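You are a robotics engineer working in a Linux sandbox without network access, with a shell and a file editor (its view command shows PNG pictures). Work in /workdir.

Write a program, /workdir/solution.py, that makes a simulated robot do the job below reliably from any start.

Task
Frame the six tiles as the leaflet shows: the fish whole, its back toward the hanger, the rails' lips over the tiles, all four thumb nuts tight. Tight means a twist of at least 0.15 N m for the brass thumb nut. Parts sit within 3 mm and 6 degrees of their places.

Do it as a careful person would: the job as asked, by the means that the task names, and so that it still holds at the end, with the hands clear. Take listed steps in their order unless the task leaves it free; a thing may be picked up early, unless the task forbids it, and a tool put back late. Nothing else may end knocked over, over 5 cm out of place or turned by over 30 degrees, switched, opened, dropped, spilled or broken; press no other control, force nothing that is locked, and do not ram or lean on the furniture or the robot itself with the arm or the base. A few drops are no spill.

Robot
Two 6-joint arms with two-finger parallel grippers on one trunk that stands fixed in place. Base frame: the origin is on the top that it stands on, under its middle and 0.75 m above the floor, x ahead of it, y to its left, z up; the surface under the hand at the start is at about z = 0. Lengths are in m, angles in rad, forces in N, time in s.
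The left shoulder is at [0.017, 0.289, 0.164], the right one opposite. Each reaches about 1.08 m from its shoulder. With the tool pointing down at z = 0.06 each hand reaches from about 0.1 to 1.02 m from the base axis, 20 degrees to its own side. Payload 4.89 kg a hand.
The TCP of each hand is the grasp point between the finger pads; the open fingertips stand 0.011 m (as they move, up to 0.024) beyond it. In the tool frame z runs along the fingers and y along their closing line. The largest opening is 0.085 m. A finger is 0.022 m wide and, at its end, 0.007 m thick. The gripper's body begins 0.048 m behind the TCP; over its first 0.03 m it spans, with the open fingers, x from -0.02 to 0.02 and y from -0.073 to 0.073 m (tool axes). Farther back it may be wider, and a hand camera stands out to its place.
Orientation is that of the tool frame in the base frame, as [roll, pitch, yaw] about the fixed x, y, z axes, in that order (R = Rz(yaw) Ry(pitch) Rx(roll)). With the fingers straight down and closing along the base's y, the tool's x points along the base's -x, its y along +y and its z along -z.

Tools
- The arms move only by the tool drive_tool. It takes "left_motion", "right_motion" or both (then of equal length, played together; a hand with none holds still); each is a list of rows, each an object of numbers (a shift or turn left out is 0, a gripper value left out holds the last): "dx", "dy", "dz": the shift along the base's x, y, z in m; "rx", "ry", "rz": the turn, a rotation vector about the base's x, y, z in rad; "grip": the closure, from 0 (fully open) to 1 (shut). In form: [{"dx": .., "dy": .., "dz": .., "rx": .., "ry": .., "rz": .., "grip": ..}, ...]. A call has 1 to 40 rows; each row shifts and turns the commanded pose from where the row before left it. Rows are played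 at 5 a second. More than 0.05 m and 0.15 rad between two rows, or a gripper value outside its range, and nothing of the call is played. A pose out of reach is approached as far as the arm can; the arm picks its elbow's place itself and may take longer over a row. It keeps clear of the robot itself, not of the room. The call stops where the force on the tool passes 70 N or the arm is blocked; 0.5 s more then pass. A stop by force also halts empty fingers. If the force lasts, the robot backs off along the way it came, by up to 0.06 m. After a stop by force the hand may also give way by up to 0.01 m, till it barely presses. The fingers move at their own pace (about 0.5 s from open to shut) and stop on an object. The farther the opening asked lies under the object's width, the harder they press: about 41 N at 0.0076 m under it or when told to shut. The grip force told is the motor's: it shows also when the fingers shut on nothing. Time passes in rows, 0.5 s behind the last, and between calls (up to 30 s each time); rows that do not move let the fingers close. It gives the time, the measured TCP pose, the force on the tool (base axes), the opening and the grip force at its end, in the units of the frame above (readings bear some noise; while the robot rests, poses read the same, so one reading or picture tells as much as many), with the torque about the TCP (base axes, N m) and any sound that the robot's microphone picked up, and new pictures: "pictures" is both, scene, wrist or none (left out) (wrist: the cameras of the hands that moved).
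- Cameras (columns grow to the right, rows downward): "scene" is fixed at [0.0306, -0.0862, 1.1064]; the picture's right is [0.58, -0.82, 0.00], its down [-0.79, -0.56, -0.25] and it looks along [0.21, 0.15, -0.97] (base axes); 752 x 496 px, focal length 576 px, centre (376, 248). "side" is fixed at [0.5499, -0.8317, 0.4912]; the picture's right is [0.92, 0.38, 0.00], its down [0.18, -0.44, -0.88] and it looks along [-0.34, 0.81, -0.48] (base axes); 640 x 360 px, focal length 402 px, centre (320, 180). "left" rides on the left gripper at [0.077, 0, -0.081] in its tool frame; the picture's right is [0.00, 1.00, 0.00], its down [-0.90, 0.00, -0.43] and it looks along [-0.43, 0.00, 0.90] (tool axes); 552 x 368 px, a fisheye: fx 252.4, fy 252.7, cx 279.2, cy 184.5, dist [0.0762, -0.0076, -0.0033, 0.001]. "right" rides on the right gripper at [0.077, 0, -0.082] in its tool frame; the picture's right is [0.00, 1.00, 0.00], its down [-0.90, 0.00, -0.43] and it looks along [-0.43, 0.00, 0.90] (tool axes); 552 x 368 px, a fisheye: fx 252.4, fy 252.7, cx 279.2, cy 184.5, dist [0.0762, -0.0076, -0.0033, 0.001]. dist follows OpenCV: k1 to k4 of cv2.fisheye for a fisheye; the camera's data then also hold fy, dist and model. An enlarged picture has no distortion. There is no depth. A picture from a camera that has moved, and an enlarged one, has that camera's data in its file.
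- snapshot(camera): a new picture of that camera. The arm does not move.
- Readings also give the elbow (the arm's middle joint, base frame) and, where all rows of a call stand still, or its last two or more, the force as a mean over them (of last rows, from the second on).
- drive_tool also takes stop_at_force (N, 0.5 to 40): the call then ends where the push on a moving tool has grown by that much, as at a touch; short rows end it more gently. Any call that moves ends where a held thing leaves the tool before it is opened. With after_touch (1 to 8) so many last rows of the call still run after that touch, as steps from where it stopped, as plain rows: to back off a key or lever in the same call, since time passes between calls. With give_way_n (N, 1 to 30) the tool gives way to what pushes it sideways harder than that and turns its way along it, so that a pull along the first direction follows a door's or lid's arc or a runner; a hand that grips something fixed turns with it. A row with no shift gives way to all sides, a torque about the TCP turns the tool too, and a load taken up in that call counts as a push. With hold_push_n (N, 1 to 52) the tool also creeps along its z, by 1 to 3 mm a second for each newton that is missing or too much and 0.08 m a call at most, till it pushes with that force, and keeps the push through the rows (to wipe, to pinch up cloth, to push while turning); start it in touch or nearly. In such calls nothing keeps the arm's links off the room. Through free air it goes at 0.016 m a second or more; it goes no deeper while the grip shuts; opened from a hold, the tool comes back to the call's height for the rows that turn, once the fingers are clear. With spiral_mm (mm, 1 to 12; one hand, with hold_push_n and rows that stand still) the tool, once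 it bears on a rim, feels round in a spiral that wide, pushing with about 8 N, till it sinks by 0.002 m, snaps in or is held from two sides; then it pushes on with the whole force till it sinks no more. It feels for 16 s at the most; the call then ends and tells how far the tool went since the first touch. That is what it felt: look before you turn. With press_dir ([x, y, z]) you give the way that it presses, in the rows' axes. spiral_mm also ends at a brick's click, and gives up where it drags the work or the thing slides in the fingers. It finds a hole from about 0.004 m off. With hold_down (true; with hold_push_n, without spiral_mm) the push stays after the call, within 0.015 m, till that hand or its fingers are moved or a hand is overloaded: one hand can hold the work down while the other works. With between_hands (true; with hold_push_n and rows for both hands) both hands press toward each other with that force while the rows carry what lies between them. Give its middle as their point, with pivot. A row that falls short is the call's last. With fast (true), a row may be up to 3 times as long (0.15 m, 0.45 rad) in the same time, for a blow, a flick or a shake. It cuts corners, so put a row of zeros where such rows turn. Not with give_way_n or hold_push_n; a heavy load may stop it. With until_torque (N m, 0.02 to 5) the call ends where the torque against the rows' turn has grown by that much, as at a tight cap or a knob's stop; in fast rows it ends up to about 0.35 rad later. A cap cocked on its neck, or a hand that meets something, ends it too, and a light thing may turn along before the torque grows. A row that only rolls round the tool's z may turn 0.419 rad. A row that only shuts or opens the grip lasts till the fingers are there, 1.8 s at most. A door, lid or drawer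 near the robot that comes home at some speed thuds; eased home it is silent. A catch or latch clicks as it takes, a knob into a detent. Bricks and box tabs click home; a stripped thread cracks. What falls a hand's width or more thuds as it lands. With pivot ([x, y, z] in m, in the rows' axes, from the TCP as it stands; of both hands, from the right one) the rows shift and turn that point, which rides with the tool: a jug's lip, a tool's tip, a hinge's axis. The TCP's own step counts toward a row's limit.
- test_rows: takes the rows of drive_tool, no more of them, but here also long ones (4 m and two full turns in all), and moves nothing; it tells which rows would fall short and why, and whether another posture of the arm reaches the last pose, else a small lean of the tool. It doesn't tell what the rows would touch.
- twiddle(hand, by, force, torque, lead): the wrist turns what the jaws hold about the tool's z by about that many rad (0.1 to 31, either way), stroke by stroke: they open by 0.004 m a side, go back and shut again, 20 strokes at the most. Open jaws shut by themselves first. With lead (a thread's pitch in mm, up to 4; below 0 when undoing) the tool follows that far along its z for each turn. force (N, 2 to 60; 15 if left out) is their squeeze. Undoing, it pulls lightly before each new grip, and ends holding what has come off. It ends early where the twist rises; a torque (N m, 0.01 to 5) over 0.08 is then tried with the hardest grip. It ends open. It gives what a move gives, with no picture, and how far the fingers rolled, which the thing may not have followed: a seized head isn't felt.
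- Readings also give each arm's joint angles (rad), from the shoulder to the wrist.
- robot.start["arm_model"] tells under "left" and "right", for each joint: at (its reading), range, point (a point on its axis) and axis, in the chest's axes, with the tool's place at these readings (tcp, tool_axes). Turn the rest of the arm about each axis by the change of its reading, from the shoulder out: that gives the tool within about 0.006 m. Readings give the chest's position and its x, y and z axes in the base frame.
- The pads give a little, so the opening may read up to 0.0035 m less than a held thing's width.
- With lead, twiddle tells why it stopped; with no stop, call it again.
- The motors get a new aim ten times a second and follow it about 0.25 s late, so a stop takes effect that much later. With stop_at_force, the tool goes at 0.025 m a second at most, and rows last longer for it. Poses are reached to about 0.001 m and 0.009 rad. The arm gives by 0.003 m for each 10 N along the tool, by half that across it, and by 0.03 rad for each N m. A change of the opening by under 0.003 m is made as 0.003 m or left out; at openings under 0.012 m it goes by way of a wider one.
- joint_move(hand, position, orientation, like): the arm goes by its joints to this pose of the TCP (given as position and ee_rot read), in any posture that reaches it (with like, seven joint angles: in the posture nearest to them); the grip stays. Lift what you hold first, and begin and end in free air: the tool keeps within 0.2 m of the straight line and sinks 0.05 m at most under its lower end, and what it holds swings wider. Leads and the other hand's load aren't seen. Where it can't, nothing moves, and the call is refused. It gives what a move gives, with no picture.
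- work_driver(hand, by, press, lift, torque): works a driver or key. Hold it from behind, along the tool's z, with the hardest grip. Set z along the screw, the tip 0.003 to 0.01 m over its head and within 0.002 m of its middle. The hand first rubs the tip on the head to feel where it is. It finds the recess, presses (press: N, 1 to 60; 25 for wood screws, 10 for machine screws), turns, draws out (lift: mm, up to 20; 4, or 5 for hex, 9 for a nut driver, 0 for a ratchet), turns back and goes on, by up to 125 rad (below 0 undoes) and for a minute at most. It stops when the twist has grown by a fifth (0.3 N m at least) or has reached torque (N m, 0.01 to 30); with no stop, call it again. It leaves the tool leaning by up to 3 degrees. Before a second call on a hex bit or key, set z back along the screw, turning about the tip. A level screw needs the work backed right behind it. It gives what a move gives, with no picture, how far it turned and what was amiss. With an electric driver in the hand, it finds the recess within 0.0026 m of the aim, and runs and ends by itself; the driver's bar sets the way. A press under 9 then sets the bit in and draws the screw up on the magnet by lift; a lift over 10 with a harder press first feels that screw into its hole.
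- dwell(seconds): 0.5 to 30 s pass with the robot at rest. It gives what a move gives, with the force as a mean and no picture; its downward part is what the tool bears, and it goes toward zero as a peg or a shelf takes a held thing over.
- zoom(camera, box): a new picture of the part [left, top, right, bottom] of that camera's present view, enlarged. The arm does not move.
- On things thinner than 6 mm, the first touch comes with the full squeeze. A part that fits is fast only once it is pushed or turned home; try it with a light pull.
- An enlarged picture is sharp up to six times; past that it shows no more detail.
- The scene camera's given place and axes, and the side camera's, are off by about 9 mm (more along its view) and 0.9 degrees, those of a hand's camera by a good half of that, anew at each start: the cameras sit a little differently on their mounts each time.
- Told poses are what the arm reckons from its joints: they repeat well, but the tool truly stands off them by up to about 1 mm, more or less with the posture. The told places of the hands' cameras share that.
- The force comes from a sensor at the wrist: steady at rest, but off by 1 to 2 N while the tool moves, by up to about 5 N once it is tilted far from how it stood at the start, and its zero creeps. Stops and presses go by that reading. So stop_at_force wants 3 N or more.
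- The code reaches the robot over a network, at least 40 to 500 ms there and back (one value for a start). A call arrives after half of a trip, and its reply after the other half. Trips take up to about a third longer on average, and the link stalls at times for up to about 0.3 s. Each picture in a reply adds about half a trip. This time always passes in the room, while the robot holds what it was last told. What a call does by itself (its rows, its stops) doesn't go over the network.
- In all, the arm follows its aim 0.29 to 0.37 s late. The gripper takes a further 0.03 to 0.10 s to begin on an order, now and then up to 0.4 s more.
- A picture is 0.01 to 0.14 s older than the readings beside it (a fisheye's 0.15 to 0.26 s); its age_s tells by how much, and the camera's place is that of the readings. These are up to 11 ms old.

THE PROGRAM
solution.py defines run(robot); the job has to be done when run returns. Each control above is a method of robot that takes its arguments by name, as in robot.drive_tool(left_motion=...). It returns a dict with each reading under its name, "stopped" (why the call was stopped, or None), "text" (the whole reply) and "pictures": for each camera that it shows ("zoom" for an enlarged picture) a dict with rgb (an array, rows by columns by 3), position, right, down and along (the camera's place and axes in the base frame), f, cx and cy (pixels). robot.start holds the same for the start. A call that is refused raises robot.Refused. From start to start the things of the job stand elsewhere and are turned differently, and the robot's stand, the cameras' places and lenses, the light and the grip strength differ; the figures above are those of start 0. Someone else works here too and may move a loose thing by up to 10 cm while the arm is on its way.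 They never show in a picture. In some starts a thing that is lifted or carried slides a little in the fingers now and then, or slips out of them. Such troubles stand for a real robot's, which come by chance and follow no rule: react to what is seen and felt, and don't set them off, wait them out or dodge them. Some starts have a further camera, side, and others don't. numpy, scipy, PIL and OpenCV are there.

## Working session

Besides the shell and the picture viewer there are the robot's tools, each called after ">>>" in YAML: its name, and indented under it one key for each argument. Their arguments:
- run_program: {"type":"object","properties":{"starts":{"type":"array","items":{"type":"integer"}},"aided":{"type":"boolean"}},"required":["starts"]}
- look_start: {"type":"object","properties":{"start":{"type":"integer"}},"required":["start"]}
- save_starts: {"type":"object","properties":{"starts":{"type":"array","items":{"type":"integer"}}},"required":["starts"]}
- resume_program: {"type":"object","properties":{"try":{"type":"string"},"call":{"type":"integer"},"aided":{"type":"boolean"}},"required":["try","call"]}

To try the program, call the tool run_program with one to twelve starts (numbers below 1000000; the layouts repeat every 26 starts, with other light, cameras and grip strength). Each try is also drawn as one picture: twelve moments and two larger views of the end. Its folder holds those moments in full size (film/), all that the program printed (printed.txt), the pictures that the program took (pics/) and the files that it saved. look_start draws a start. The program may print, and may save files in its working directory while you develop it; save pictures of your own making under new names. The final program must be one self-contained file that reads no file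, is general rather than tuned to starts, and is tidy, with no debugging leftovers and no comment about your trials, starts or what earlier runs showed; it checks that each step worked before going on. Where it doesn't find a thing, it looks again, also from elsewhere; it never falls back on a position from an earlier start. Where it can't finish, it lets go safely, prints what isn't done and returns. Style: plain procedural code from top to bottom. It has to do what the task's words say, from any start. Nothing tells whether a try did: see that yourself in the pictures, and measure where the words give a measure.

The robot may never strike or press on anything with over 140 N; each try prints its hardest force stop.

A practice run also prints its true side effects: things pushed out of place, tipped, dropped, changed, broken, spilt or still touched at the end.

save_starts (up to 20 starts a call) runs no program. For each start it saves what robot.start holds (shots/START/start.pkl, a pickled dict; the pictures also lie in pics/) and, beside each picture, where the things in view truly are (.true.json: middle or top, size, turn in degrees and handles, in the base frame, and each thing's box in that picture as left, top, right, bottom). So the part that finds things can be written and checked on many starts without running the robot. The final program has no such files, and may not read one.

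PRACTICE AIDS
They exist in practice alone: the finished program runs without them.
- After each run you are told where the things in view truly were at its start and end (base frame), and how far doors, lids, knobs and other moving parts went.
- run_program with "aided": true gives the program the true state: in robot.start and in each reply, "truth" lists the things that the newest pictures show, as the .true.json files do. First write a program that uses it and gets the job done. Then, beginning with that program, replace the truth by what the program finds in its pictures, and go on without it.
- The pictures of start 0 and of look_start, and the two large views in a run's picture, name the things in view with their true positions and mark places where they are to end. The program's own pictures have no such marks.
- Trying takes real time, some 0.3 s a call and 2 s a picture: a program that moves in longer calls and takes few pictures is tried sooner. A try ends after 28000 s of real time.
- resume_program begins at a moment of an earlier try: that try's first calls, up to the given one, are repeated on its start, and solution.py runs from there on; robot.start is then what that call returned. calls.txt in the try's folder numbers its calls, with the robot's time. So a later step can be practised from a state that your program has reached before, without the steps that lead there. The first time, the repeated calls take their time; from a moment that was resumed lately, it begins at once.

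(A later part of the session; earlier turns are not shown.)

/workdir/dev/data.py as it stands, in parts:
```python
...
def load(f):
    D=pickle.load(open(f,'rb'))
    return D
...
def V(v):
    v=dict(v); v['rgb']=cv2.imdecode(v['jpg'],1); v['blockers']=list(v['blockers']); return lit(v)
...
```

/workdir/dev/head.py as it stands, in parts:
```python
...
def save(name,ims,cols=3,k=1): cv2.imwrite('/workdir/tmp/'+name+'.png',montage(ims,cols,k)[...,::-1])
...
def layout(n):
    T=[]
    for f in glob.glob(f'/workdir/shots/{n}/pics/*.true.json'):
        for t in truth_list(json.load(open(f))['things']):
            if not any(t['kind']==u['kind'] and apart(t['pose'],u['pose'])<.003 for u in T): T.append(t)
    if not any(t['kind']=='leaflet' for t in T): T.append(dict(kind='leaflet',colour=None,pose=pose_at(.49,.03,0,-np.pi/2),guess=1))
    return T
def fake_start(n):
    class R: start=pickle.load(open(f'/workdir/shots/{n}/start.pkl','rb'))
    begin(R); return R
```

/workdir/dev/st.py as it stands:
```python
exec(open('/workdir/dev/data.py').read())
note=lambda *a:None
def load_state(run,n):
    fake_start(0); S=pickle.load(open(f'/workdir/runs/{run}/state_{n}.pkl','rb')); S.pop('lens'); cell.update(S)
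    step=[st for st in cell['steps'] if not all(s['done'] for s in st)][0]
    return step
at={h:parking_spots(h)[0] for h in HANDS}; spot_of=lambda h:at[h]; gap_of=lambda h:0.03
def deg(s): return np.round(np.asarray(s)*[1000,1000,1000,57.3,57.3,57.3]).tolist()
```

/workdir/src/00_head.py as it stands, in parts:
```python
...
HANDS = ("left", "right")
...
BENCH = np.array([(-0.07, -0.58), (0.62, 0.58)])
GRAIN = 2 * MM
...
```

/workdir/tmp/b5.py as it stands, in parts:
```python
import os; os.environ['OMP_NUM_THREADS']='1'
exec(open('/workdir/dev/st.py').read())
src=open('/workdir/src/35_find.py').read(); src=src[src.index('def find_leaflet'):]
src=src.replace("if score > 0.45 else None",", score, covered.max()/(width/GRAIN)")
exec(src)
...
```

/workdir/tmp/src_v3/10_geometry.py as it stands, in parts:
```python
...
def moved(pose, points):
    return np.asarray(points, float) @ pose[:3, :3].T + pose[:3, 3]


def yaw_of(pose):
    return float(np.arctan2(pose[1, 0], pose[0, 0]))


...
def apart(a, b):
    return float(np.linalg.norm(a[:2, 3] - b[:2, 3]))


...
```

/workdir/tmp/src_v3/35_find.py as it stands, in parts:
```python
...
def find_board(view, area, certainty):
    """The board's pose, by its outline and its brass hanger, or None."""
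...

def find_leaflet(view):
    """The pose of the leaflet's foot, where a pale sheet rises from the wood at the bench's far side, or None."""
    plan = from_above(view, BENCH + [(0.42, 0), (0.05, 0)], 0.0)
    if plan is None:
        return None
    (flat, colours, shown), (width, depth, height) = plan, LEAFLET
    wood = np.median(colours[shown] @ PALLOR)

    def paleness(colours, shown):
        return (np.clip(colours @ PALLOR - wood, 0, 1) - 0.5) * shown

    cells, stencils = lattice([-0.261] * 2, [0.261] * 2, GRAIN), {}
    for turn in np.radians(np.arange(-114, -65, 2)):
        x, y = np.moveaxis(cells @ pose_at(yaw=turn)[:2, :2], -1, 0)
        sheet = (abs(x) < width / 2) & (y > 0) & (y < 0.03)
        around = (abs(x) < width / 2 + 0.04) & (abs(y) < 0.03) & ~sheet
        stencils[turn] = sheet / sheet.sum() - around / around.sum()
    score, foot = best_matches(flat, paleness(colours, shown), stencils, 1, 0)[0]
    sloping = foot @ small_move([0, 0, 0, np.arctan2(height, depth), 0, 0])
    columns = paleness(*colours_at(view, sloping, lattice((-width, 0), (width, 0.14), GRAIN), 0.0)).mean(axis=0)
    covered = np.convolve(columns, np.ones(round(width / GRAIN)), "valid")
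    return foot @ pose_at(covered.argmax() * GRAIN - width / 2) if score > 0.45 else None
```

>>> run_program:
  starts: [125,105,111,112,116,121,123,128,129,108,117,120]

```text
start 125: the program ran to its end; ended at 17 s after 14 calls; force stops 0; side effects: none; picture: runs/052_start125/film.png
truly, at the start (base frame, m): picture backboard middle [0.343, 0.028, 0.019], turned -173.0 degrees; blue picture tile middle [0.093, 0.152, 0.005], turned -95.0 degrees; pink picture tile middle [0.206, 0.258, 0.005], turned 160.0 degrees; yellow picture tile middle [0.295, 0.314, 0.005], turned -152.0 degrees; green picture tile middle [0.545, 0.23, 0.005], turned 169.0 degrees; purple picture tile middle [0.294, 0.395, 0.005], turned 128.0 degrees; orange picture tile middle [0.358, 0.218, 0.005], turned -13.0 degrees; short frame rail middle [0.231, -0.173, 0.008], turned -159.0 degrees; long frame rail middle [0.484, 0.027, 0.008], turned -89.0 degrees; short frame rail middle [0.059, -0.198, 0.008], turned 10.0 degrees; long frame rail middle [0.399, -0.183, 0.008], turned 76.0 degrees; brass thumb nut middle [0.286, -0.316, 0.007], turned -108.0 degrees; brass thumb nut middle [0.352, -0.344, 0.007], turned -131.0 degrees; brass thumb nut middle [0.281, -0.439, 0.007], turned 6.0 degrees; brass thumb nut middle [0.425, -0.348, 0.007], turned -107.0 degrees; tile picture leaflet middle [0.619, -0.03, 0.133], turned -90.0 degrees
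truly, at the end (base frame, m): picture backboard middle [0.343, 0.028, 0.019], turned -173.0 degrees; blue picture tile middle [0.093, 0.152, 0.005], turned -95.0 degrees; pink picture tile middle [0.206, 0.258, 0.005], turned 160.0 degrees; yellow picture tile middle [0.295, 0.314, 0.005], turned -152.0 degrees; green picture tile middle [0.545, 0.23, 0.005], turned 169.0 degrees; purple picture tile middle [0.294, 0.395, 0.005], turned 128.0 degrees; orange picture tile middle [0.358, 0.218, 0.005], turned -13.0 degrees; short frame rail middle [0.231, -0.173, 0.008], turned -159.0 degrees; long frame rail middle [0.484, 0.027, 0.008], turned -89.0 degrees; short frame rail middle [0.059, -0.198, 0.008], turned 10.0 degrees; long frame rail middle [0.399, -0.183, 0.008], turned 76.0 degrees; brass thumb nut middle [0.286, -0.316, 0.007], turned -108.0 degrees; brass thumb nut middle [0.352, -0.344, 0.007], turned -131.0 degrees; brass thumb nut middle [0.281, -0.439, 0.007], turned 6.0 degrees; brass thumb nut middle [0.425, -0.348, 0.007], turned -107.0 degrees
4 17.0

start 105: the program ran to its end; ended at 15 s after 14 calls; force stops 0; side effects: none; picture: runs/052_start105/film.png
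truly, at the start (base frame, m): picture backboard middle [0.301, 0.058, 0.019], turned -90.0 degrees; blue picture tile middle [0.279, 0.28, 0.005], turned 92.0 degrees; pink picture tile middle [0.277, 0.4, 0.005], turned 23.0 degrees; yellow picture tile middle [0.272, 0.508, 0.005], turned 177.0 degrees; green picture tile middle [0.162, 0.26, 0.005], turned -5.0 degrees; purple picture tile middle [0.301, 0.208, 0.005], turned 91.0 degrees; orange picture tile middle [0.366, 0.307, 0.005], turned -48.0 degrees; short frame rail middle [0.318, -0.113, 0.008], turned 162.0 degrees; long frame rail middle [0.459, 0.15, 0.008], turned -91.0 degrees; short frame rail middle [0.406, -0.268, 0.008], turned 107.0 degrees; long frame rail middle [0.433, -0.08, 0.008], turned 90.0 degrees; brass thumb nut middle [0.245, -0.209, 0.007], turned -4.0 degrees; brass thumb nut middle [0.13, -0.164, 0.007], turned 30.0 degrees; brass thumb nut middle [0.49, -0.002, 0.007], turned 49.0 degrees; brass thumb nut middle [0.185, -0.172, 0.007], turned 21.0 degrees; tile picture leaflet middle [0.628, 0.09, 0.133], turned -89.0 degrees
truly, at the end (base frame, m): picture backboard middle [0.301, 0.058, 0.019], turned -90.0 degrees; blue picture tile middle [0.279, 0.28, 0.005], turned 92.0 degrees; pink picture tile middle [0.277, 0.4, 0.005], turned 23.0 degrees; yellow picture tile middle [0.272, 0.508, 0.005], turned 177.0 degrees; green picture tile middle [0.162, 0.26, 0.005], turned -5.0 degrees; purple picture tile middle [0.301, 0.208, 0.005], turned 91.0 degrees; orange picture tile middle [0.366, 0.307, 0.005], turned -48.0 degrees; short frame rail middle [0.318, -0.113, 0.008], turned 162.0 degrees; long frame rail middle [0.459, 0.15, 0.008], turned -91.0 degrees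; short frame rail middle [0.406, -0.268, 0.008], turned 107.0 degrees; long frame rail middle [0.433, -0.08, 0.008], turned 90.0 degrees; brass thumb nut middle [0.245, -0.209, 0.007], turned -4.0 degrees; brass thumb nut middle [0.13, -0.164, 0.007], turned 30.0 degrees; brass thumb nut middle [0.49, -0.002, 0.007], turned 49.0 degrees; brass thumb nut middle [0.185, -0.172, 0.007], turned 21.0 degrees
4 14.6

start 111: the program ran to its end; ended at 18 s after 14 calls; force stops 0; side effects: none; picture: runs/052_start111/film.png
truly, at the start (base frame, m): picture backboard middle [0.189, -0.015, 0.019], turned -149.0 degrees; blue picture tile middle [0.397, 0.032, 0.005], turned -95.0 degrees; pink picture tile middle [0.118, 0.156, 0.005], turned 11.0 degrees; yellow picture tile middle [0.288, 0.26, 0.005], turned -137.0 degrees; green picture tile middle [0.126, 0.257, 0.005], turned 178.0 degrees; purple picture tile middle [0.348, 0.364, 0.005], turned 80.0 degrees; orange picture tile middle [0.049, 0.284, 0.005], turned 75.0 degrees; short frame rail middle [0.442, -0.427, 0.008], turned 99.0 degrees; long frame rail middle [0.357, 0.186, 0.008], turned -91.0 degrees; short frame rail middle [0.221, -0.373, 0.008], turned 14.0 degrees; long frame rail middle [0.383, -0.224, 0.008], turned 93.0 degrees; brass thumb nut middle [-0.01, -0.248, 0.007], turned 62.0 degrees; brass thumb nut middle [0.094, -0.188, 0.007], turned 22.0 degrees; brass thumb nut middle [0.237, -0.218, 0.007], turned -31.0 degrees; brass thumb nut middle [0.138, -0.276, 0.007], turned 119.0 degrees; tile picture leaflet middle [0.556, -0.03, 0.133], turned -93.0 degrees
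truly, at the end (base frame, m): picture backboard middle [0.189, -0.015, 0.019], turned -149.0 degrees; blue picture tile middle [0.397, 0.032, 0.005], turned -95.0 degrees; pink picture tile middle [0.118, 0.156, 0.005], turned 11.0 degrees; yellow picture tile middle [0.288, 0.26, 0.005], turned -137.0 degrees; green picture tile middle [0.126, 0.257, 0.005], turned 178.0 degrees; purple picture tile middle [0.348, 0.364, 0.005], turned 80.0 degrees; orange picture tile middle [0.049, 0.284, 0.005], turned 75.0 degrees; short frame rail middle [0.442, -0.427, 0.008], turned 99.0 degrees; long frame rail middle [0.357, 0.186, 0.008], turned -91.0 degrees; short frame rail middle [0.221, -0.373, 0.008], turned 14.0 degrees; long frame rail middle [0.383, -0.224, 0.008], turned 93.0 degrees; brass thumb nut middle [-0.01, -0.248, 0.007], turned 62.0 degrees; brass thumb nut middle [0.094, -0.188, 0.007], turned 22.0 degrees; brass thumb nut middle [0.237, -0.218, 0.007], turned -31.0 degrees; brass thumb nut middle [0.138, -0.276, 0.007], turned 119.0 degrees; tile picture leaflet middle [0.556, -0.03, 0.133], turned -93.0 degrees
4 17.2

start 112: the program ran to its end; ended at 15 s after 14 calls; force stops 0; side effects: none; picture: runs/052_start112/film.png
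truly, at the start (base frame, m): picture backboard middle [0.197, -0.162, 0.019], turned -145.0 degrees; blue picture tile middle [0.432, 0.23, 0.005], turned -6.0 degrees; pink picture tile middle [0.205, 0.043, 0.005], turned 97.0 degrees; yellow picture tile middle [0.142, 0.263, 0.005], turned -113.0 degrees; green picture tile middle [0.301, 0.3, 0.005], turned 82.0 degrees; purple picture tile middle [0.365, 0.032, 0.005], turned -20.0 degrees; orange picture tile middle [0.281, 0.043, 0.005], turned -143.0 degrees; short frame rail middle [0.485, -0.226, 0.008], turned -82.0 degrees; long frame rail middle [0.456, 0.001, 0.008], turned 85.0 degrees; short frame rail middle [0.33, -0.424, 0.008], turned 4.0 degrees; long frame rail middle [0.433, -0.28, 0.008], turned 90.0 degrees; brass thumb nut middle [0.506, -0.472, 0.007], turned -18.0 degrees; brass thumb nut middle [0.226, -0.39, 0.007], turned -106.0 degrees; brass thumb nut middle [0.366, -0.141, 0.007], turned -66.0 degrees; brass thumb nut middle [0.364, -0.265, 0.007], turned 106.0 degrees; tile picture leaflet middle [0.625, -0.134, 0.133], turned -90.0 degrees
truly, at the end (base frame, m): picture backboard middle [0.197, -0.162, 0.019], turned -145.0 degrees; blue picture tile middle [0.432, 0.23, 0.005], turned -6.0 degrees; pink picture tile middle [0.205, 0.043, 0.005], turned 97.0 degrees; yellow picture tile middle [0.142, 0.263, 0.005], turned -113.0 degrees; green picture tile middle [0.301, 0.3, 0.005], turned 82.0 degrees; purple picture tile middle [0.365, 0.032, 0.005], turned -20.0 degrees; orange picture tile middle [0.281, 0.043, 0.005], turned -143.0 degrees; short frame rail middle [0.485, -0.226, 0.008], turned -82.0 degrees; long frame rail middle [0.456, 0.001, 0.008], turned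 85.0 degrees; short frame rail middle [0.33, -0.424, 0.008], turned 4.0 degrees; long frame rail middle [0.433, -0.28, 0.008], turned 90.0 degrees; brass thumb nut middle [0.506, -0.472, 0.007], turned -18.0 degrees; brass thumb nut middle [0.226, -0.39, 0.007], turned -106.0 degrees; brass thumb nut middle [0.366, -0.141, 0.007], turned -66.0 degrees; brass thumb nut middle [0.364, -0.265, 0.007], turned 106.0 degrees
4 14.7

start 116: the program ran to its end; ended at 15 s after 14 calls; force stops 0; side effects: none; picture: runs/052_start116/film.png
truly, at the start (base frame, m): picture backboard middle [0.275, -0.056, 0.019], turned -91.0 degrees; blue picture tile middle [0.208, 0.326, 0.005], turned 159.0 degrees; pink picture tile middle [0.12, 0.019, 0.005], turned -43.0 degrees; yellow picture tile middle [0.404, 0.007, 0.005], turned 96.0 degrees; green picture tile middle [0.053, 0.245, 0.005], turned -20.0 degrees; purple picture tile middle [0.244, 0.136, 0.005], turned 5.0 degrees; orange picture tile middle [0.302, 0.351, 0.005], turned -125.0 degrees; short frame rail middle [0.318, -0.402, 0.008], turned 90.0 degrees; long frame rail middle [0.367, 0.184, 0.008], turned 129.0 degrees; short frame rail middle [0.403, -0.194, 0.008], turned 87.0 degrees; long frame rail middle [0.456, -0.334, 0.008], turned -168.0 degrees; brass thumb nut middle [0.207, -0.241, 0.007], turned -73.0 degrees; brass thumb nut middle [0.076, -0.071, 0.007], turned 118.0 degrees; brass thumb nut middle [0.146, -0.047, 0.007], turned -132.0 degrees; brass thumb nut middle [0.169, -0.324, 0.007], turned -48.0 degrees; tile picture leaflet middle [0.569, -0.03, 0.133], turned -90.0 degrees
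truly, at the end (base frame, m): picture backboard middle [0.275, -0.056, 0.019], turned -91.0 degrees; blue picture tile middle [0.208, 0.326, 0.005], turned 159.0 degrees; pink picture tile middle [0.12, 0.019, 0.005], turned -43.0 degrees; yellow picture tile middle [0.404, 0.007, 0.005], turned 96.0 degrees; green picture tile middle [0.053, 0.245, 0.005], turned -20.0 degrees; purple picture tile middle [0.244, 0.136, 0.005], turned 5.0 degrees; orange picture tile middle [0.302, 0.351, 0.005], turned -125.0 degrees; short frame rail middle [0.318, -0.402, 0.008], turned 90.0 degrees; long frame rail middle [0.367, 0.184, 0.008], turned 129.0 degrees; short frame rail middle [0.403, -0.194, 0.008], turned 87.0 degrees; long frame rail middle [0.456, -0.334, 0.008], turned -168.0 degrees; brass thumb nut middle [0.207, -0.241, 0.007], turned -73.0 degrees; brass thumb nut middle [0.076, -0.071, 0.007], turned 118.0 degrees; brass thumb nut middle [0.146, -0.047, 0.007], turned -132.0 degrees; brass thumb nut middle [0.169, -0.324, 0.007], turned -48.0 degrees; tile picture leaflet middle [0.569, -0.03, 0.133], turned -90.0 degrees
4 15.1

start 121: the program ran to its end; ended at 16 s after 14 calls; force stops 0; side effects: none; picture: runs/052_start121/film.png
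truly, at the start (base frame, m): picture backboard middle [0.312, -0.015, 0.019], turned -88.0 degrees; blue picture tile middle [0.342, 0.17, 0.005], turned -92.0 degrees; pink picture tile middle [0.126, 0.069, 0.005], turned -173.0 degrees; yellow picture tile middle [0.146, 0.169, 0.005], turned 41.0 degrees; green picture tile middle [0.446, 0.327, 0.005], turned -80.0 degrees; purple picture tile middle [0.34, 0.32, 0.005], turned -154.0 degrees; orange picture tile middle [0.048, 0.163, 0.005], turned -34.0 degrees; short frame rail middle [0.115, -0.094, 0.008], turned -23.0 degrees; long frame rail middle [0.474, 0.119, 0.008], turned -88.0 degrees; short frame rail middle [0.257, -0.259, 0.008], turned 177.0 degrees; long frame rail middle [0.432, -0.193, 0.008], turned 92.0 degrees; brass thumb nut middle [0.333, -0.182, 0.007], turned -151.0 degrees; brass thumb nut middle [0.118, -0.27, 0.007], turned 179.0 degrees; brass thumb nut middle [0.469, -0.448, 0.007], turned 45.0 degrees; brass thumb nut middle [0.48, -0.208, 0.007], turned -73.0 degrees; tile picture leaflet middle [0.611, -0.149, 0.133], turned -91.0 degrees
truly, at the end (base frame, m): picture backboard middle [0.312, -0.015, 0.019], turned -88.0 degrees; blue picture tile middle [0.342, 0.17, 0.005], turned -92.0 degrees; pink picture tile middle [0.126, 0.069, 0.005], turned -173.0 degrees; yellow picture tile middle [0.146, 0.169, 0.005], turned 41.0 degrees; green picture tile middle [0.446, 0.327, 0.005], turned -80.0 degrees; purple picture tile middle [0.34, 0.32, 0.005], turned -154.0 degrees; orange picture tile middle [0.048, 0.163, 0.005], turned -34.0 degrees; short frame rail middle [0.115, -0.094, 0.008], turned -23.0 degrees; long frame rail middle [0.474, 0.119, 0.008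], turned -88.0 degrees; short frame rail middle [0.257, -0.259, 0.008], turned 177.0 degrees; long frame rail middle [0.432, -0.193, 0.008], turned 92.0 degrees; brass thumb nut middle [0.333, -0.182, 0.007], turned -151.0 degrees; brass thumb nut middle [0.118, -0.27, 0.007], turned 179.0 degrees; brass thumb nut middle [0.469, -0.448, 0.007], turned 45.0 degrees; brass thumb nut middle [0.48, -0.208, 0.007], turned -73.0 degrees; tile picture leaflet middle [0.611, -0.149, 0.133], turned -91.0 degrees
4 15.9

start 123: the program ran to its end; ended at 15 s after 14 calls; force stops 0; side effects: none; picture: runs/052_start123/film.png
truly, at the start (base frame, m): picture backboard middle [0.253, 0.022, 0.019], turned -86.0 degrees; blue picture tile middle [0.352, 0.368, 0.005], turned 141.0 degrees; pink picture tile middle [0.383, 0.05, 0.005], turned 89.0 degrees; yellow picture tile middle [0.173, 0.263, 0.005], turned -132.0 degrees; green picture tile middle [0.081, 0.252, 0.005], turned 170.0 degrees; purple picture tile middle [0.235, 0.392, 0.005], turned -6.0 degrees; orange picture tile middle [0.334, 0.194, 0.005], turned 61.0 degrees; short frame rail middle [0.159, -0.24, 0.008], turned 12.0 degrees; long frame rail middle [0.413, 0.192, 0.008], turned -94.0 degrees; short frame rail middle [0.197, -0.322, 0.008], turned -169.0 degrees; long frame rail middle [0.405, -0.127, 0.008], turned 76.0 degrees; brass thumb nut middle [0.476, -0.245, 0.007], turned 116.0 degrees; brass thumb nut middle [0.092, 0.006, 0.007], turned -8.0 degrees; brass thumb nut middle [0.02, -0.192, 0.007], turned 40.0 degrees; brass thumb nut middle [0.129, -0.08, 0.007], turned -146.0 degrees; tile picture leaflet middle [0.572, 0.03, 0.133], turned -92.0 degrees
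truly, at the end (base frame, m): picture backboard middle [0.252, 0.022, 0.019], turned -87.0 degrees; blue picture tile middle [0.352, 0.368, 0.005], turned 141.0 degrees; pink picture tile middle [0.37, 0.058, 0.005], turned 75.0 degrees; yellow picture tile middle [0.173, 0.263, 0.005], turned -132.0 degrees; green picture tile middle [0.081, 0.252, 0.005], turned 170.0 degrees; purple picture tile middle [0.235, 0.392, 0.005], turned -6.0 degrees; orange picture tile middle [0.334, 0.194, 0.005], turned 61.0 degrees; short frame rail middle [0.159, -0.24, 0.008], turned 12.0 degrees; long frame rail middle [0.412, 0.192, 0.008], turned -95.0 degrees; short frame rail middle [0.197, -0.322, 0.008], turned -169.0 degrees; long frame rail middle [0.323, -0.097, 0.008], turned 67.0 degrees; brass thumb nut middle [0.476, -0.245, 0.007], turned 116.0 degrees; brass thumb nut middle [0.092, 0.006, 0.007], turned -8.0 degrees; brass thumb nut middle [0.02, -0.192, 0.007], turned 40.0 degrees; brass thumb nut middle [0.129, -0.08, 0.007], turned -146.0 degrees; tile picture leaflet middle [0.508, 0.01, 0.133], turned -116.0 degrees
4 14.6

start 128: the program ran to its end; ended at 15 s after 14 calls; force stops 0; side effects: none; picture: runs/052_start128/film.png
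truly, at the start (base frame, m): picture backboard middle [0.239, 0.061, 0.019], turned 160.0 degrees; blue picture tile middle [0.215, 0.528, 0.005], turned -154.0 degrees; pink picture tile middle [0.242, 0.431, 0.005], turned 82.0 degrees; yellow picture tile middle [0.41, 0.308, 0.005], turned -21.0 degrees; green picture tile middle [0.333, 0.27, 0.005], turned -105.0 degrees; purple picture tile middle [0.228, 0.304, 0.005], turned 139.0 degrees; orange picture tile middle [0.327, 0.493, 0.005], turned -157.0 degrees; short frame rail middle [0.294, -0.08, 0.008], turned 1.0 degrees; long frame rail middle [0.443, -0.064, 0.008], turned -90.0 degrees; short frame rail middle [0.368, -0.296, 0.008], turned 83.0 degrees; long frame rail middle [0.187, -0.282, 0.008], turned -87.0 degrees; brass thumb nut middle [0.236, -0.371, 0.007], turned -100.0 degrees; brass thumb nut middle [0.296, -0.135, 0.007], turned 87.0 degrees; brass thumb nut middle [0.316, -0.214, 0.007], turned -9.0 degrees; brass thumb nut middle [0.375, -0.171, 0.007], turned 177.0 degrees; tile picture leaflet middle [0.585, 0.045, 0.133], turned -86.0 degrees
truly, at the end (base frame, m): picture backboard middle [0.239, 0.061, 0.019], turned 160.0 degrees; blue picture tile middle [0.215, 0.528, 0.005], turned -154.0 degrees; pink picture tile middle [0.242, 0.431, 0.005], turned 82.0 degrees; yellow picture tile middle [0.41, 0.308, 0.005], turned -21.0 degrees; green picture tile middle [0.333, 0.27, 0.005], turned -105.0 degrees; purple picture tile middle [0.228, 0.304, 0.005], turned 139.0 degrees; orange picture tile middle [0.327, 0.493, 0.005], turned -157.0 degrees; short frame rail middle [0.294, -0.08, 0.008], turned 1.0 degrees; long frame rail middle [0.443, -0.064, 0.008],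 turned -90.0 degrees; short frame rail middle [0.368, -0.296, 0.008], turned 83.0 degrees; long frame rail middle [0.187, -0.282, 0.008], turned -87.0 degrees; brass thumb nut middle [0.236, -0.371, 0.007], turned -100.0 degrees; brass thumb nut middle [0.296, -0.135, 0.007], turned 87.0 degrees; brass thumb nut middle [0.316, -0.214, 0.007], turned -9.0 degrees; brass thumb nut middle [0.375, -0.171, 0.007], turned 177.0 degrees; tile picture leaflet middle [0.585, 0.045, 0.133], turned -86.0 degrees
4 15.2

start 129: the program ran to its end; ended at 19 s after 14 calls; force stops 0; side effects: none; picture: runs/052_start129/film.png
truly, at the start (base frame, m): picture backboard middle [0.233, 0.049, 0.019], turned 162.0 degrees; blue picture tile middle [0.064, 0.115, 0.005], turned 45.0 degrees; pink picture tile middle [0.347, 0.499, 0.005], turned 13.0 degrees; yellow picture tile middle [0.34, 0.216, 0.005], turned -71.0 degrees; green picture tile middle [0.547, 0.328, 0.005], turned -33.0 degrees; purple picture tile middle [0.244, 0.347, 0.005], turned -50.0 degrees; orange picture tile middle [0.461, 0.371, 0.005], turned -22.0 degrees; short frame rail middle [0.378, -0.098, 0.008], turned 0.0 degrees; long frame rail middle [0.439, 0.159, 0.008], turned -94.0 degrees; short frame rail middle [0.127, -0.223, 0.008], turned 73.0 degrees; long frame rail middle [0.32, -0.148, 0.008], turned -179.0 degrees; brass thumb nut middle [0.341, -0.318, 0.007], turned 47.0 degrees; brass thumb nut middle [0.42, -0.303, 0.007], turned 63.0 degrees; brass thumb nut middle [0.28, -0.225, 0.007], turned 113.0 degrees; brass thumb nut middle [0.348, -0.247, 0.007], turned 53.0 degrees; tile picture leaflet middle [0.6, 0.008, 0.133], turned -86.0 degrees
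truly, at the end (base frame, m): picture backboard middle [0.233, 0.049, 0.019], turned 162.0 degrees; blue picture tile middle [0.064, 0.115, 0.005], turned 45.0 degrees; pink picture tile middle [0.347, 0.499, 0.005], turned 13.0 degrees; yellow picture tile middle [0.34, 0.216, 0.005], turned -71.0 degrees; green picture tile middle [0.547, 0.328, 0.005], turned -33.0 degrees; purple picture tile middle [0.244, 0.347, 0.005], turned -50.0 degrees; orange picture tile middle [0.461, 0.371, 0.005], turned -22.0 degrees; short frame rail middle [0.378, -0.098, 0.008], turned 0.0 degrees; long frame rail middle [0.439, 0.159, 0.008], turned -94.0 degrees; short frame rail middle [0.127, -0.223, 0.008], turned 73.0 degrees; long frame rail middle [0.32, -0.148, 0.008], turned -179.0 degrees; brass thumb nut middle [0.341, -0.318, 0.007], turned 47.0 degrees; brass thumb nut middle [0.42, -0.303, 0.007], turned 63.0 degrees; brass thumb nut middle [0.28, -0.225, 0.007], turned 113.0 degrees; brass thumb nut middle [0.348, -0.247, 0.007], turned 53.0 degrees
4 18.0

start 108: the program ran to its end; ended at 16 s after 14 calls; force stops 0; side effects: none; picture: runs/052_start108/film.png
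truly, at the start (base frame, m): picture backboard middle [0.266, 0.02, 0.019], turned -90.0 degrees; blue picture tile middle [0.019, 0.213, 0.005], turned 136.0 degrees; pink picture tile middle [0.089, 0.054, 0.005], turned -165.0 degrees; yellow picture tile middle [0.329, 0.255, 0.005], turned 156.0 degrees; green picture tile middle [0.249, 0.434, 0.005], turned 44.0 degrees; purple picture tile middle [0.19, 0.269, 0.005], turned 58.0 degrees; orange picture tile middle [0.464, 0.299, 0.005], turned -150.0 degrees; short frame rail middle [-0.015, -0.192, 0.008], turned -64.0 degrees; long frame rail middle [0.291, 0.161, 0.008], turned 177.0 degrees; short frame rail middle [0.119, -0.129, 0.008], turned 0.0 degrees; long frame rail middle [0.413, -0.045, 0.008], turned 108.0 degrees; brass thumb nut middle [0.133, -0.03, 0.007], turned 109.0 degrees; brass thumb nut middle [0.196, -0.384, 0.007], turned -162.0 degrees; brass thumb nut middle [0.27, -0.352, 0.007], turned -158.0 degrees; brass thumb nut middle [0.311, -0.245, 0.007], turned 63.0 degrees; tile picture leaflet middle [0.576, -0.002, 0.133], turned -89.0 degrees
truly, at the end (base frame, m): picture backboard middle [0.266, 0.02, 0.019], turned -90.0 degrees; blue picture tile middle [0.019, 0.213, 0.005], turned 136.0 degrees; pink picture tile middle [0.089, 0.054, 0.005], turned -165.0 degrees; yellow picture tile middle [0.329, 0.255, 0.005], turned 156.0 degrees; green picture tile middle [0.249, 0.434, 0.005], turned 44.0 degrees; purple picture tile middle [0.19, 0.269, 0.005], turned 58.0 degrees; orange picture tile middle [0.464, 0.299, 0.005], turned -150.0 degrees; short frame rail middle [-0.015, -0.192, 0.008], turned -64.0 degrees; long frame rail middle [0.291, 0.161, 0.008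], turned 177.0 degrees; short frame rail middle [0.119, -0.129, 0.008], turned 0.0 degrees; long frame rail middle [0.413, -0.045, 0.008], turned 108.0 degrees; brass thumb nut middle [0.133, -0.03, 0.007], turned 109.0 degrees; brass thumb nut middle [0.196, -0.384, 0.007], turned -162.0 degrees; brass thumb nut middle [0.27, -0.352, 0.007], turned -158.0 degrees; brass thumb nut middle [0.311, -0.245, 0.007], turned 63.0 degrees; tile picture leaflet middle [0.576, -0.002, 0.133], turned -89.0 degrees
4 15.7

start 117: the program ran to its end; ended at 16 s after 14 calls; force stops 0; side effects: none; picture: runs/052_start117/film.png
truly, at the start (base frame, m): picture backboard middle [0.316, 0.02, 0.019], turned -90.0 degrees; blue picture tile middle [0.319, 0.228, 0.005], turned -111.0 degrees; pink picture tile middle [0.206, 0.375, 0.005], turned -151.0 degrees; yellow picture tile middle [0.099, -0.026, 0.005], turned 79.0 degrees; green picture tile middle [0.435, 0.358, 0.005], turned -148.0 degrees; purple picture tile middle [0.332, 0.345, 0.005], turned 4.0 degrees; orange picture tile middle [0.141, 0.135, 0.005], turned -150.0 degrees; short frame rail middle [0.303, -0.171, 0.008], turned 33.0 degrees; long frame rail middle [0.484, 0.11, 0.008], turned -91.0 degrees; short frame rail middle [0.158, -0.144, 0.008], turned 83.0 degrees; long frame rail middle [0.455, -0.311, 0.008], turned 87.0 degrees; brass thumb nut middle [0.397, -0.303, 0.007], turned -136.0 degrees; brass thumb nut middle [0.335, -0.382, 0.007], turned 133.0 degrees; brass thumb nut middle [0.405, -0.179, 0.007], turned -158.0 degrees; brass thumb nut middle [0.171, -0.291, 0.007], turned 123.0 degrees; unfired bud vase middle [0.58, -0.46, 0.038], turned -90.0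 degrees
truly, at the end (base frame, m): picture backboard middle [0.316, 0.02, 0.019], turned -90.0 degrees; blue picture tile middle [0.319, 0.228, 0.005], turned -111.0 degrees; pink picture tile middle [0.206, 0.375, 0.005], turned -151.0 degrees; yellow picture tile middle [0.099, -0.026, 0.005], turned 79.0 degrees; green picture tile middle [0.435, 0.358, 0.005], turned -148.0 degrees; purple picture tile middle [0.332, 0.345, 0.005], turned 4.0 degrees; orange picture tile middle [0.141, 0.135, 0.005], turned -150.0 degrees; short frame rail middle [0.303, -0.171, 0.008], turned 33.0 degrees; long frame rail middle [0.484, 0.11, 0.008], turned -91.0 degrees; short frame rail middle [0.158, -0.144, 0.008], turned 83.0 degrees; long frame rail middle [0.455, -0.311, 0.008], turned 87.0 degrees; brass thumb nut middle [0.397, -0.303, 0.007], turned -136.0 degrees; brass thumb nut middle [0.335, -0.382, 0.007], turned 133.0 degrees; brass thumb nut middle [0.405, -0.179, 0.007], turned -158.0 degrees; brass thumb nut middle [0.171, -0.291, 0.007], turned 123.0 degrees
4 15.5

start 120: the program ran to its end; ended at 14 s after 14 calls; force stops 0; side effects: none; picture: runs/052_start120/film.png
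truly, at the start (base frame, m): picture backboard middle [0.355, 0.051, 0.019], turned 93.0 degrees; blue picture tile middle [0.333, 0.447, 0.005], turned 51.0 degrees; pink picture tile middle [0.109, -0.023, 0.005], turned -4.0 degrees; yellow picture tile middle [0.321, 0.361, 0.005], turned -114.0 degrees; green picture tile middle [0.18, 0.418, 0.005], turned 151.0 degrees; purple picture tile middle [0.176, 0.229, 0.005], turned 71.0 degrees; orange picture tile middle [0.506, 0.358, 0.005], turned -35.0 degrees; short frame rail middle [0.331, -0.082, 0.008], turned -2.0 degrees; long frame rail middle [0.387, 0.269, 0.008], turned -16.0 degrees; short frame rail middle [0.16, -0.192, 0.008], turned -12.0 degrees; long frame rail middle [0.394, -0.253, 0.008], turned 71.0 degrees; brass thumb nut middle [0.18, -0.291, 0.007], turned 95.0 degrees; brass thumb nut middle [0.311, -0.143, 0.007], turned -11.0 degrees; brass thumb nut middle [0.182, -0.02, 0.007], turned -96.0 degrees; brass thumb nut middle [0.233, -0.402, 0.007], turned 51.0 degrees; tile picture leaflet middle [0.611, 0.069, 0.133], turned -89.0 degrees
truly, at the end (base frame, m): picture backboard middle [0.355, 0.051, 0.019], turned 93.0 degrees; blue picture tile middle [0.333, 0.447, 0.005], turned 51.0 degrees; pink picture tile middle [0.109, -0.023, 0.005], turned -4.0 degrees; yellow picture tile middle [0.321, 0.361, 0.005], turned -114.0 degrees; green picture tile middle [0.18, 0.418, 0.005], turned 151.0 degrees; purple picture tile middle [0.176, 0.229, 0.005], turned 71.0 degrees; orange picture tile middle [0.506, 0.358, 0.005], turned -35.0 degrees; short frame rail middle [0.331, -0.082, 0.008], turned -2.0 degrees; long frame rail middle [0.387, 0.269, 0.008], turned -16.0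 degrees; short frame rail middle [0.16, -0.192, 0.008], turned -12.0 degrees; long frame rail middle [0.394, -0.253, 0.008], turned 71.0 degrees; brass thumb nut middle [0.18, -0.291, 0.007], turned 95.0 degrees; brass thumb nut middle [0.311, -0.143, 0.007], turned -11.0 degrees; brass thumb nut middle [0.182, -0.02, 0.007], turned -96.0 degrees; brass thumb nut middle [0.233, -0.402, 0.007], turned 51.0 degrees
4 14.3
```

View /workdir/runs/052_start123/film.png

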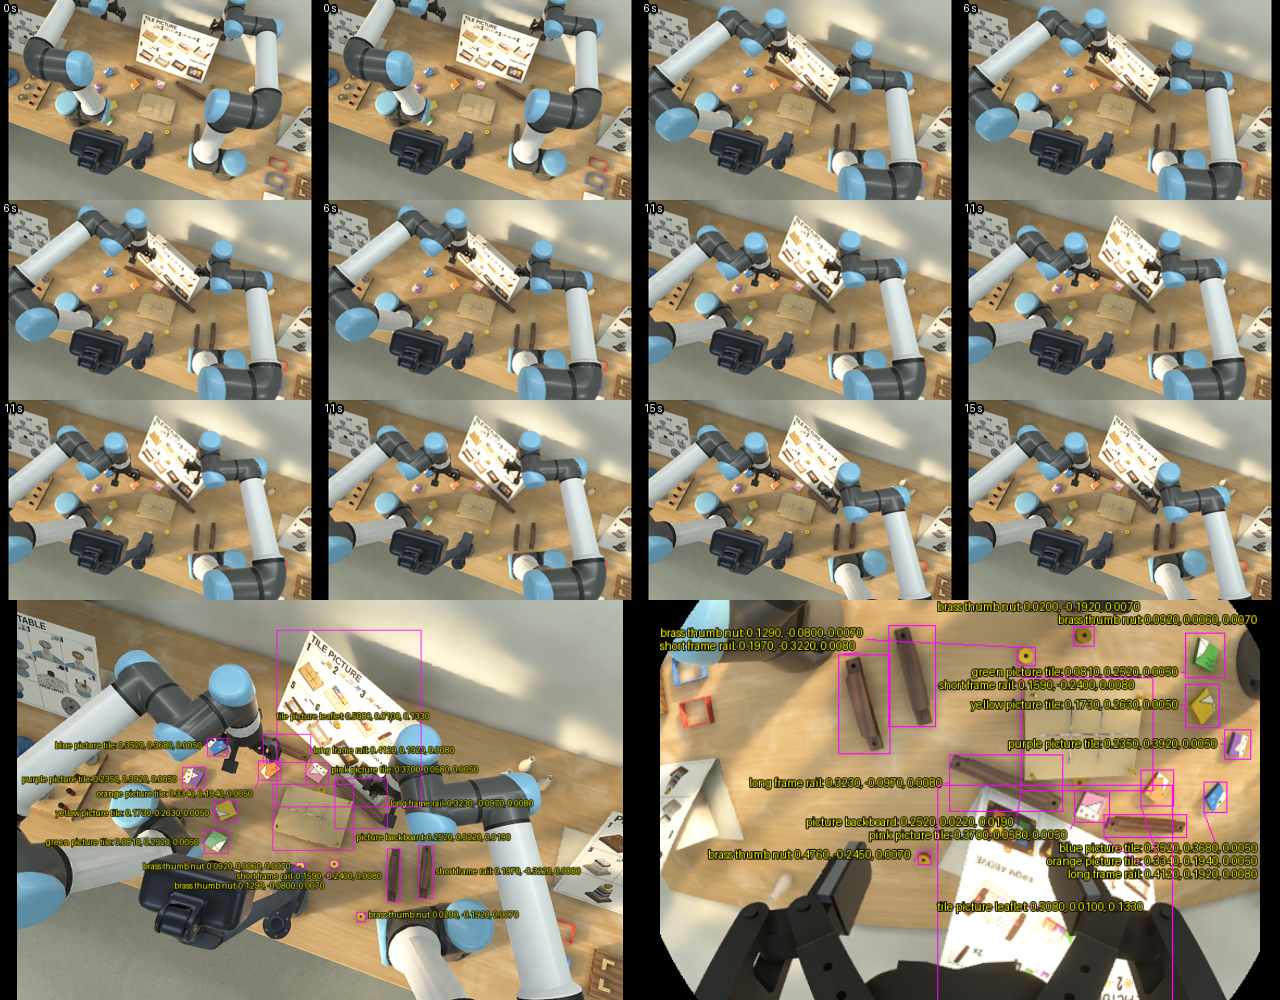

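```bash
cd /workdir; cut -c1-150 runs/052_start123/calls.txt; cat > tmp/b6.py <<'E'
import os; os.environ['OMP_NUM_THREADS']='1'
exec(open('/workdir/dev/st.py').read())
src=open('/workdir/src/35_find.py').read(); src=src[src.index('def find_leaflet'):]
src=src.replace("if score > 0.45 else None",", score, covered.max()/(width/GRAIN)")
exec(src)
for d in sorted(glob.glob('/workdir/runs/052_*')):
    n=int(d.split('start')[-1]); fake_start(0)
    t=[t for t in layout(n%26) if t['kind']=='leaflet'][0]; b=[t for t in layout(n%26) if t['kind']=='board'][0]
    row=[]
    for v in pickle.load(open(d+'/H.pkl','rb')):
        v=V(v); p,s,c=find_leaflet(v); e=inv(t['pose'])@p
        q=find_board(v,BENCH,.65)
        row.append('%4.0f %4.0f %3.0f s%.2f B%s'%(*e[:2,3]*1000,np.degrees(yaw_of(e)),s,'--' if q is None else '%2.0f'%(1000*apart(q,b['pose']))))
    print(n,'guess' in t,' | '.join(row))
save('lv',[V(v)['rgb'] for n in (123,112) for v in pickle.load(open(f'/workdir/runs/052_start{n}/H.pkl','rb'))],4,.75)
E
python3 tmp/b6.py
```

```text
1 1.8 s drive_tool
2 3.7 s drive_tool
3 5.8 s drive_tool
4 6.8 s dwell
5 6.9 s snapshot
6 8.1 s drive_tool
7 9.2 s dwell
8 9.2 s snapshot
9 10.8 s drive_tool
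10 11.9 s dwell
11 12.0 s snapshot
12 13.6 s drive_tool
13 14.6 s dwell
14 14.7 s snapshot
105 False    2    5   1 s0.79 B 2 |   12   -4  -1 s0.80 B 9 |  -10    7   1 s0.67 B 3 |   18   -4   1 s0.51 B11
108 True   38  -10   0 s0.81 B12 |   30  -14   0 s0.83 B 7 |   36  -14  -2 s0.66 B11 |   32  -14   0 s0.69 B 5
111 False    6    1  -1 s0.89 B-- |  -16    3  -1 s0.85 B-- |    4   -1  -1 s0.82 B 9 |   -6    5  -1 s0.76 B10
112 False   -6   -0   0 s0.87 B-- |   -4    6   0 s0.82 B-- |   -4   -2   0 s0.54 B 5 |   14    8   0 s0.66 B--
116 False   -2   -2   0 s0.86 B 3 |   -0    4   0 s0.83 B 3 |   -2   -2   0 s0.75 B 3 |   -0    6   0 s0.71 B 4
117 True   20   36  -2 s0.86 B 4 |   26   34  -2 s0.82 B 1 |   18   32  -4 s0.64 B 4 |   28   36   0 s0.57 B 2
120 False    5   -1  -1 s0.81 B-- |    3   -5   1 s0.83 B 7 |    7   -3  -1 s0.60 B 7 |    5   -5   1 s0.60 B 7
121 False    1    1   1 s0.87 B 1 |    9    8   1 s0.86 B 7 |    1   -1   1 s0.53 B 1 |   -3    9  -1 s0.67 B 7
123 False   54  -25 -20 s0.54 B-- |   -8  -57 -22 s0.62 B-- |   -2  -52 -22 s0.74 B 5 |   -3  -59 -22 s0.66 B 3
125 False   -0    6   0 s0.83 B 3 |   -8    8   0 s0.81 B 1 |   -6   -4  -4 s0.58 B 4 |    4    6   2 s0.56 B 3
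128 False    4   -1  -0 s0.88 B-- |    0   -0  -0 s0.89 B-- |    4   -1  -0 s0.69 B 8 |    0   -1  -0 s0.75 B 2
129 False   -1    0  -0 s0.89 B-- |   -1   -3  -0 s0.89 B-- |   -1    1  -0 s0.67 B 3 |   -1   -6  -0 s0.72 B 3
```

```bash
cd /workdir; cat > tmp/b7.py <<'E'
import os; os.environ['OMP_NUM_THREADS']='1'
exec(open('/workdir/dev/st.py').read())
done={}
for d in sorted(glob.glob('/workdir/runs/*_start*')):
    n=int(d.split('start')[-1])
    if n in done or not os.path.exists(d+'/pics/000_right.json'): continue
    done[n]=d
rows=[]
for n,d in sorted(done.items()):
    t=[t for t in layout(n%26) if t['kind']=='leaflet'][0]
    for h in HANDS:
        c=np.array(json.load(open(d+f'/pics/000_{h}.json'))['position'])
        tcp=c+[0.077,0,-0.0815]
        l=moved(inv(t['pose']),[tcp])[0]
        rows.append((n,h,*tcp,*l))
A=np.array([r[2:] for r in rows]); print(np.round(np.percentile(A,[0,5,50,95,100],axis=0),3))
for r in rows:
    if r[4]<.31 and abs(r[5])<.30 and r[6]>.08: print(r[0],r[0]%26,r[1],np.round(r[2:],3),done[r[0]].split('/')[-1])
E
python3 tmp/b7.py; grep -n "def move" -A32 src/40_motion.py
```

```text
[[ 0.358 -0.603  0.239 -0.675 -0.149  0.239]
 [ 0.457 -0.476  0.243 -0.368 -0.067  0.243]
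 [ 0.554 -0.039  0.296  0.041  0.039  0.296]
 [ 0.639  0.429  0.343  0.447  0.146  0.343]
 [ 0.69   0.706  0.349  0.537  0.19   0.349]]
7 7 left [ 0.565  0.204  0.285 -0.235  0.093  0.285] 010_start7
12 12 right [ 0.618 -0.297  0.272  0.267  0.146  0.272] 026_start12
15 15 left [ 0.619  0.154  0.274 -0.181  0.09   0.274] 016_start15
30 4 left [ 0.642  0.276  0.262 -0.246  0.152  0.262] 036_start30
41 15 left [ 0.642  0.09   0.269 -0.117  0.112  0.269] 040_start41
48 22 left [ 0.643  0.092  0.294 -0.145  0.112  0.294] 040_start48
51 25 right [ 0.611 -0.163  0.29   0.171  0.095  0.29 ] 042_start51
64 12 right [ 0.59  -0.306  0.25   0.276  0.118  0.25 ] 043_start64
69 17 right [ 0.594 -0.378  0.265  0.23   0.083  0.265] 043_start69
73 21 right [ 0.613 -0.273  0.249  0.243  0.09   0.249] 044_start73
91 13 left [ 0.589  0.128  0.29  -0.098  0.099  0.29 ] 046_start91
101 23 left [ 0.613  0.206  0.289 -0.244  0.091  0.289] 047_start101
111 7 left [ 0.591  0.209  0.304 -0.241  0.119  0.304] 048_start111
118 14 left [ 0.64   0.1    0.28  -0.133  0.119  0.28 ] 048_start118
119 15 left [ 0.629  0.162  0.259 -0.189  0.101  0.259] 048_start119
123 19 right [ 0.639 -0.192  0.272  0.22   0.171  0.272] 050_start123
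124 20 left [ 0.603  0.155  0.294 -0.212  0.091  0.294] 050_start124
95:def move(hand, *spots, gap=None, pace=FREE_PACE, **options):
96-    rows = rows_along(spot_of(hand), spots, pace) or [{}]
97-    if gap is not None:
98-        rows[0]["grip"] = closure(gap)
99-    return play(hand, rows, **options)
100-
101-
102-def set_gap(hand, gap):
103-    play(hand, [{"grip": closure(gap)}])
104-
105-
106-def settle(hand, spot):
107-    """Brings the hand as near to the spot as its steps allow."""
108-    for _ in range(3):
109-        miss = np.r_[spot[:3] - spot_of(hand)[:3], turn_between(hand_pose(hand), pose_of(spot))]
110-        if (np.abs(miss / AIM_STEP) < [0.6, 0.6, 0.8, 0.8, 0.8, 0.6]).all():
111-            return
112-        miss = on_grid(miss)
113-        count = int(np.ceil(max(np.linalg.norm(miss[:3]) / 0.015, np.linalg.norm(miss[3:]) / 0.1)))
114-        if play(hand, [row_of(miss[:3] / count, miss[3:] / count)] * count):
115-            return
116-
117-
118-# ---------------------------------------------------------------- looking
119-
120-def framing(camera, points):
121-    """The box around these points in the camera's present picture."""
122-    lens = dict(cell["lens"][camera])
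123-    if camera in HANDS:
124-        lens["pose"] = hand_pose(camera) @ cell["mount"][camera]
125-    lens["pose"] = lens["pose"] @ cell["correction"][camera]
126-    uv = project(lens, points)
127-    size = np.array(lens["rgb"].shape[1::-1])
```

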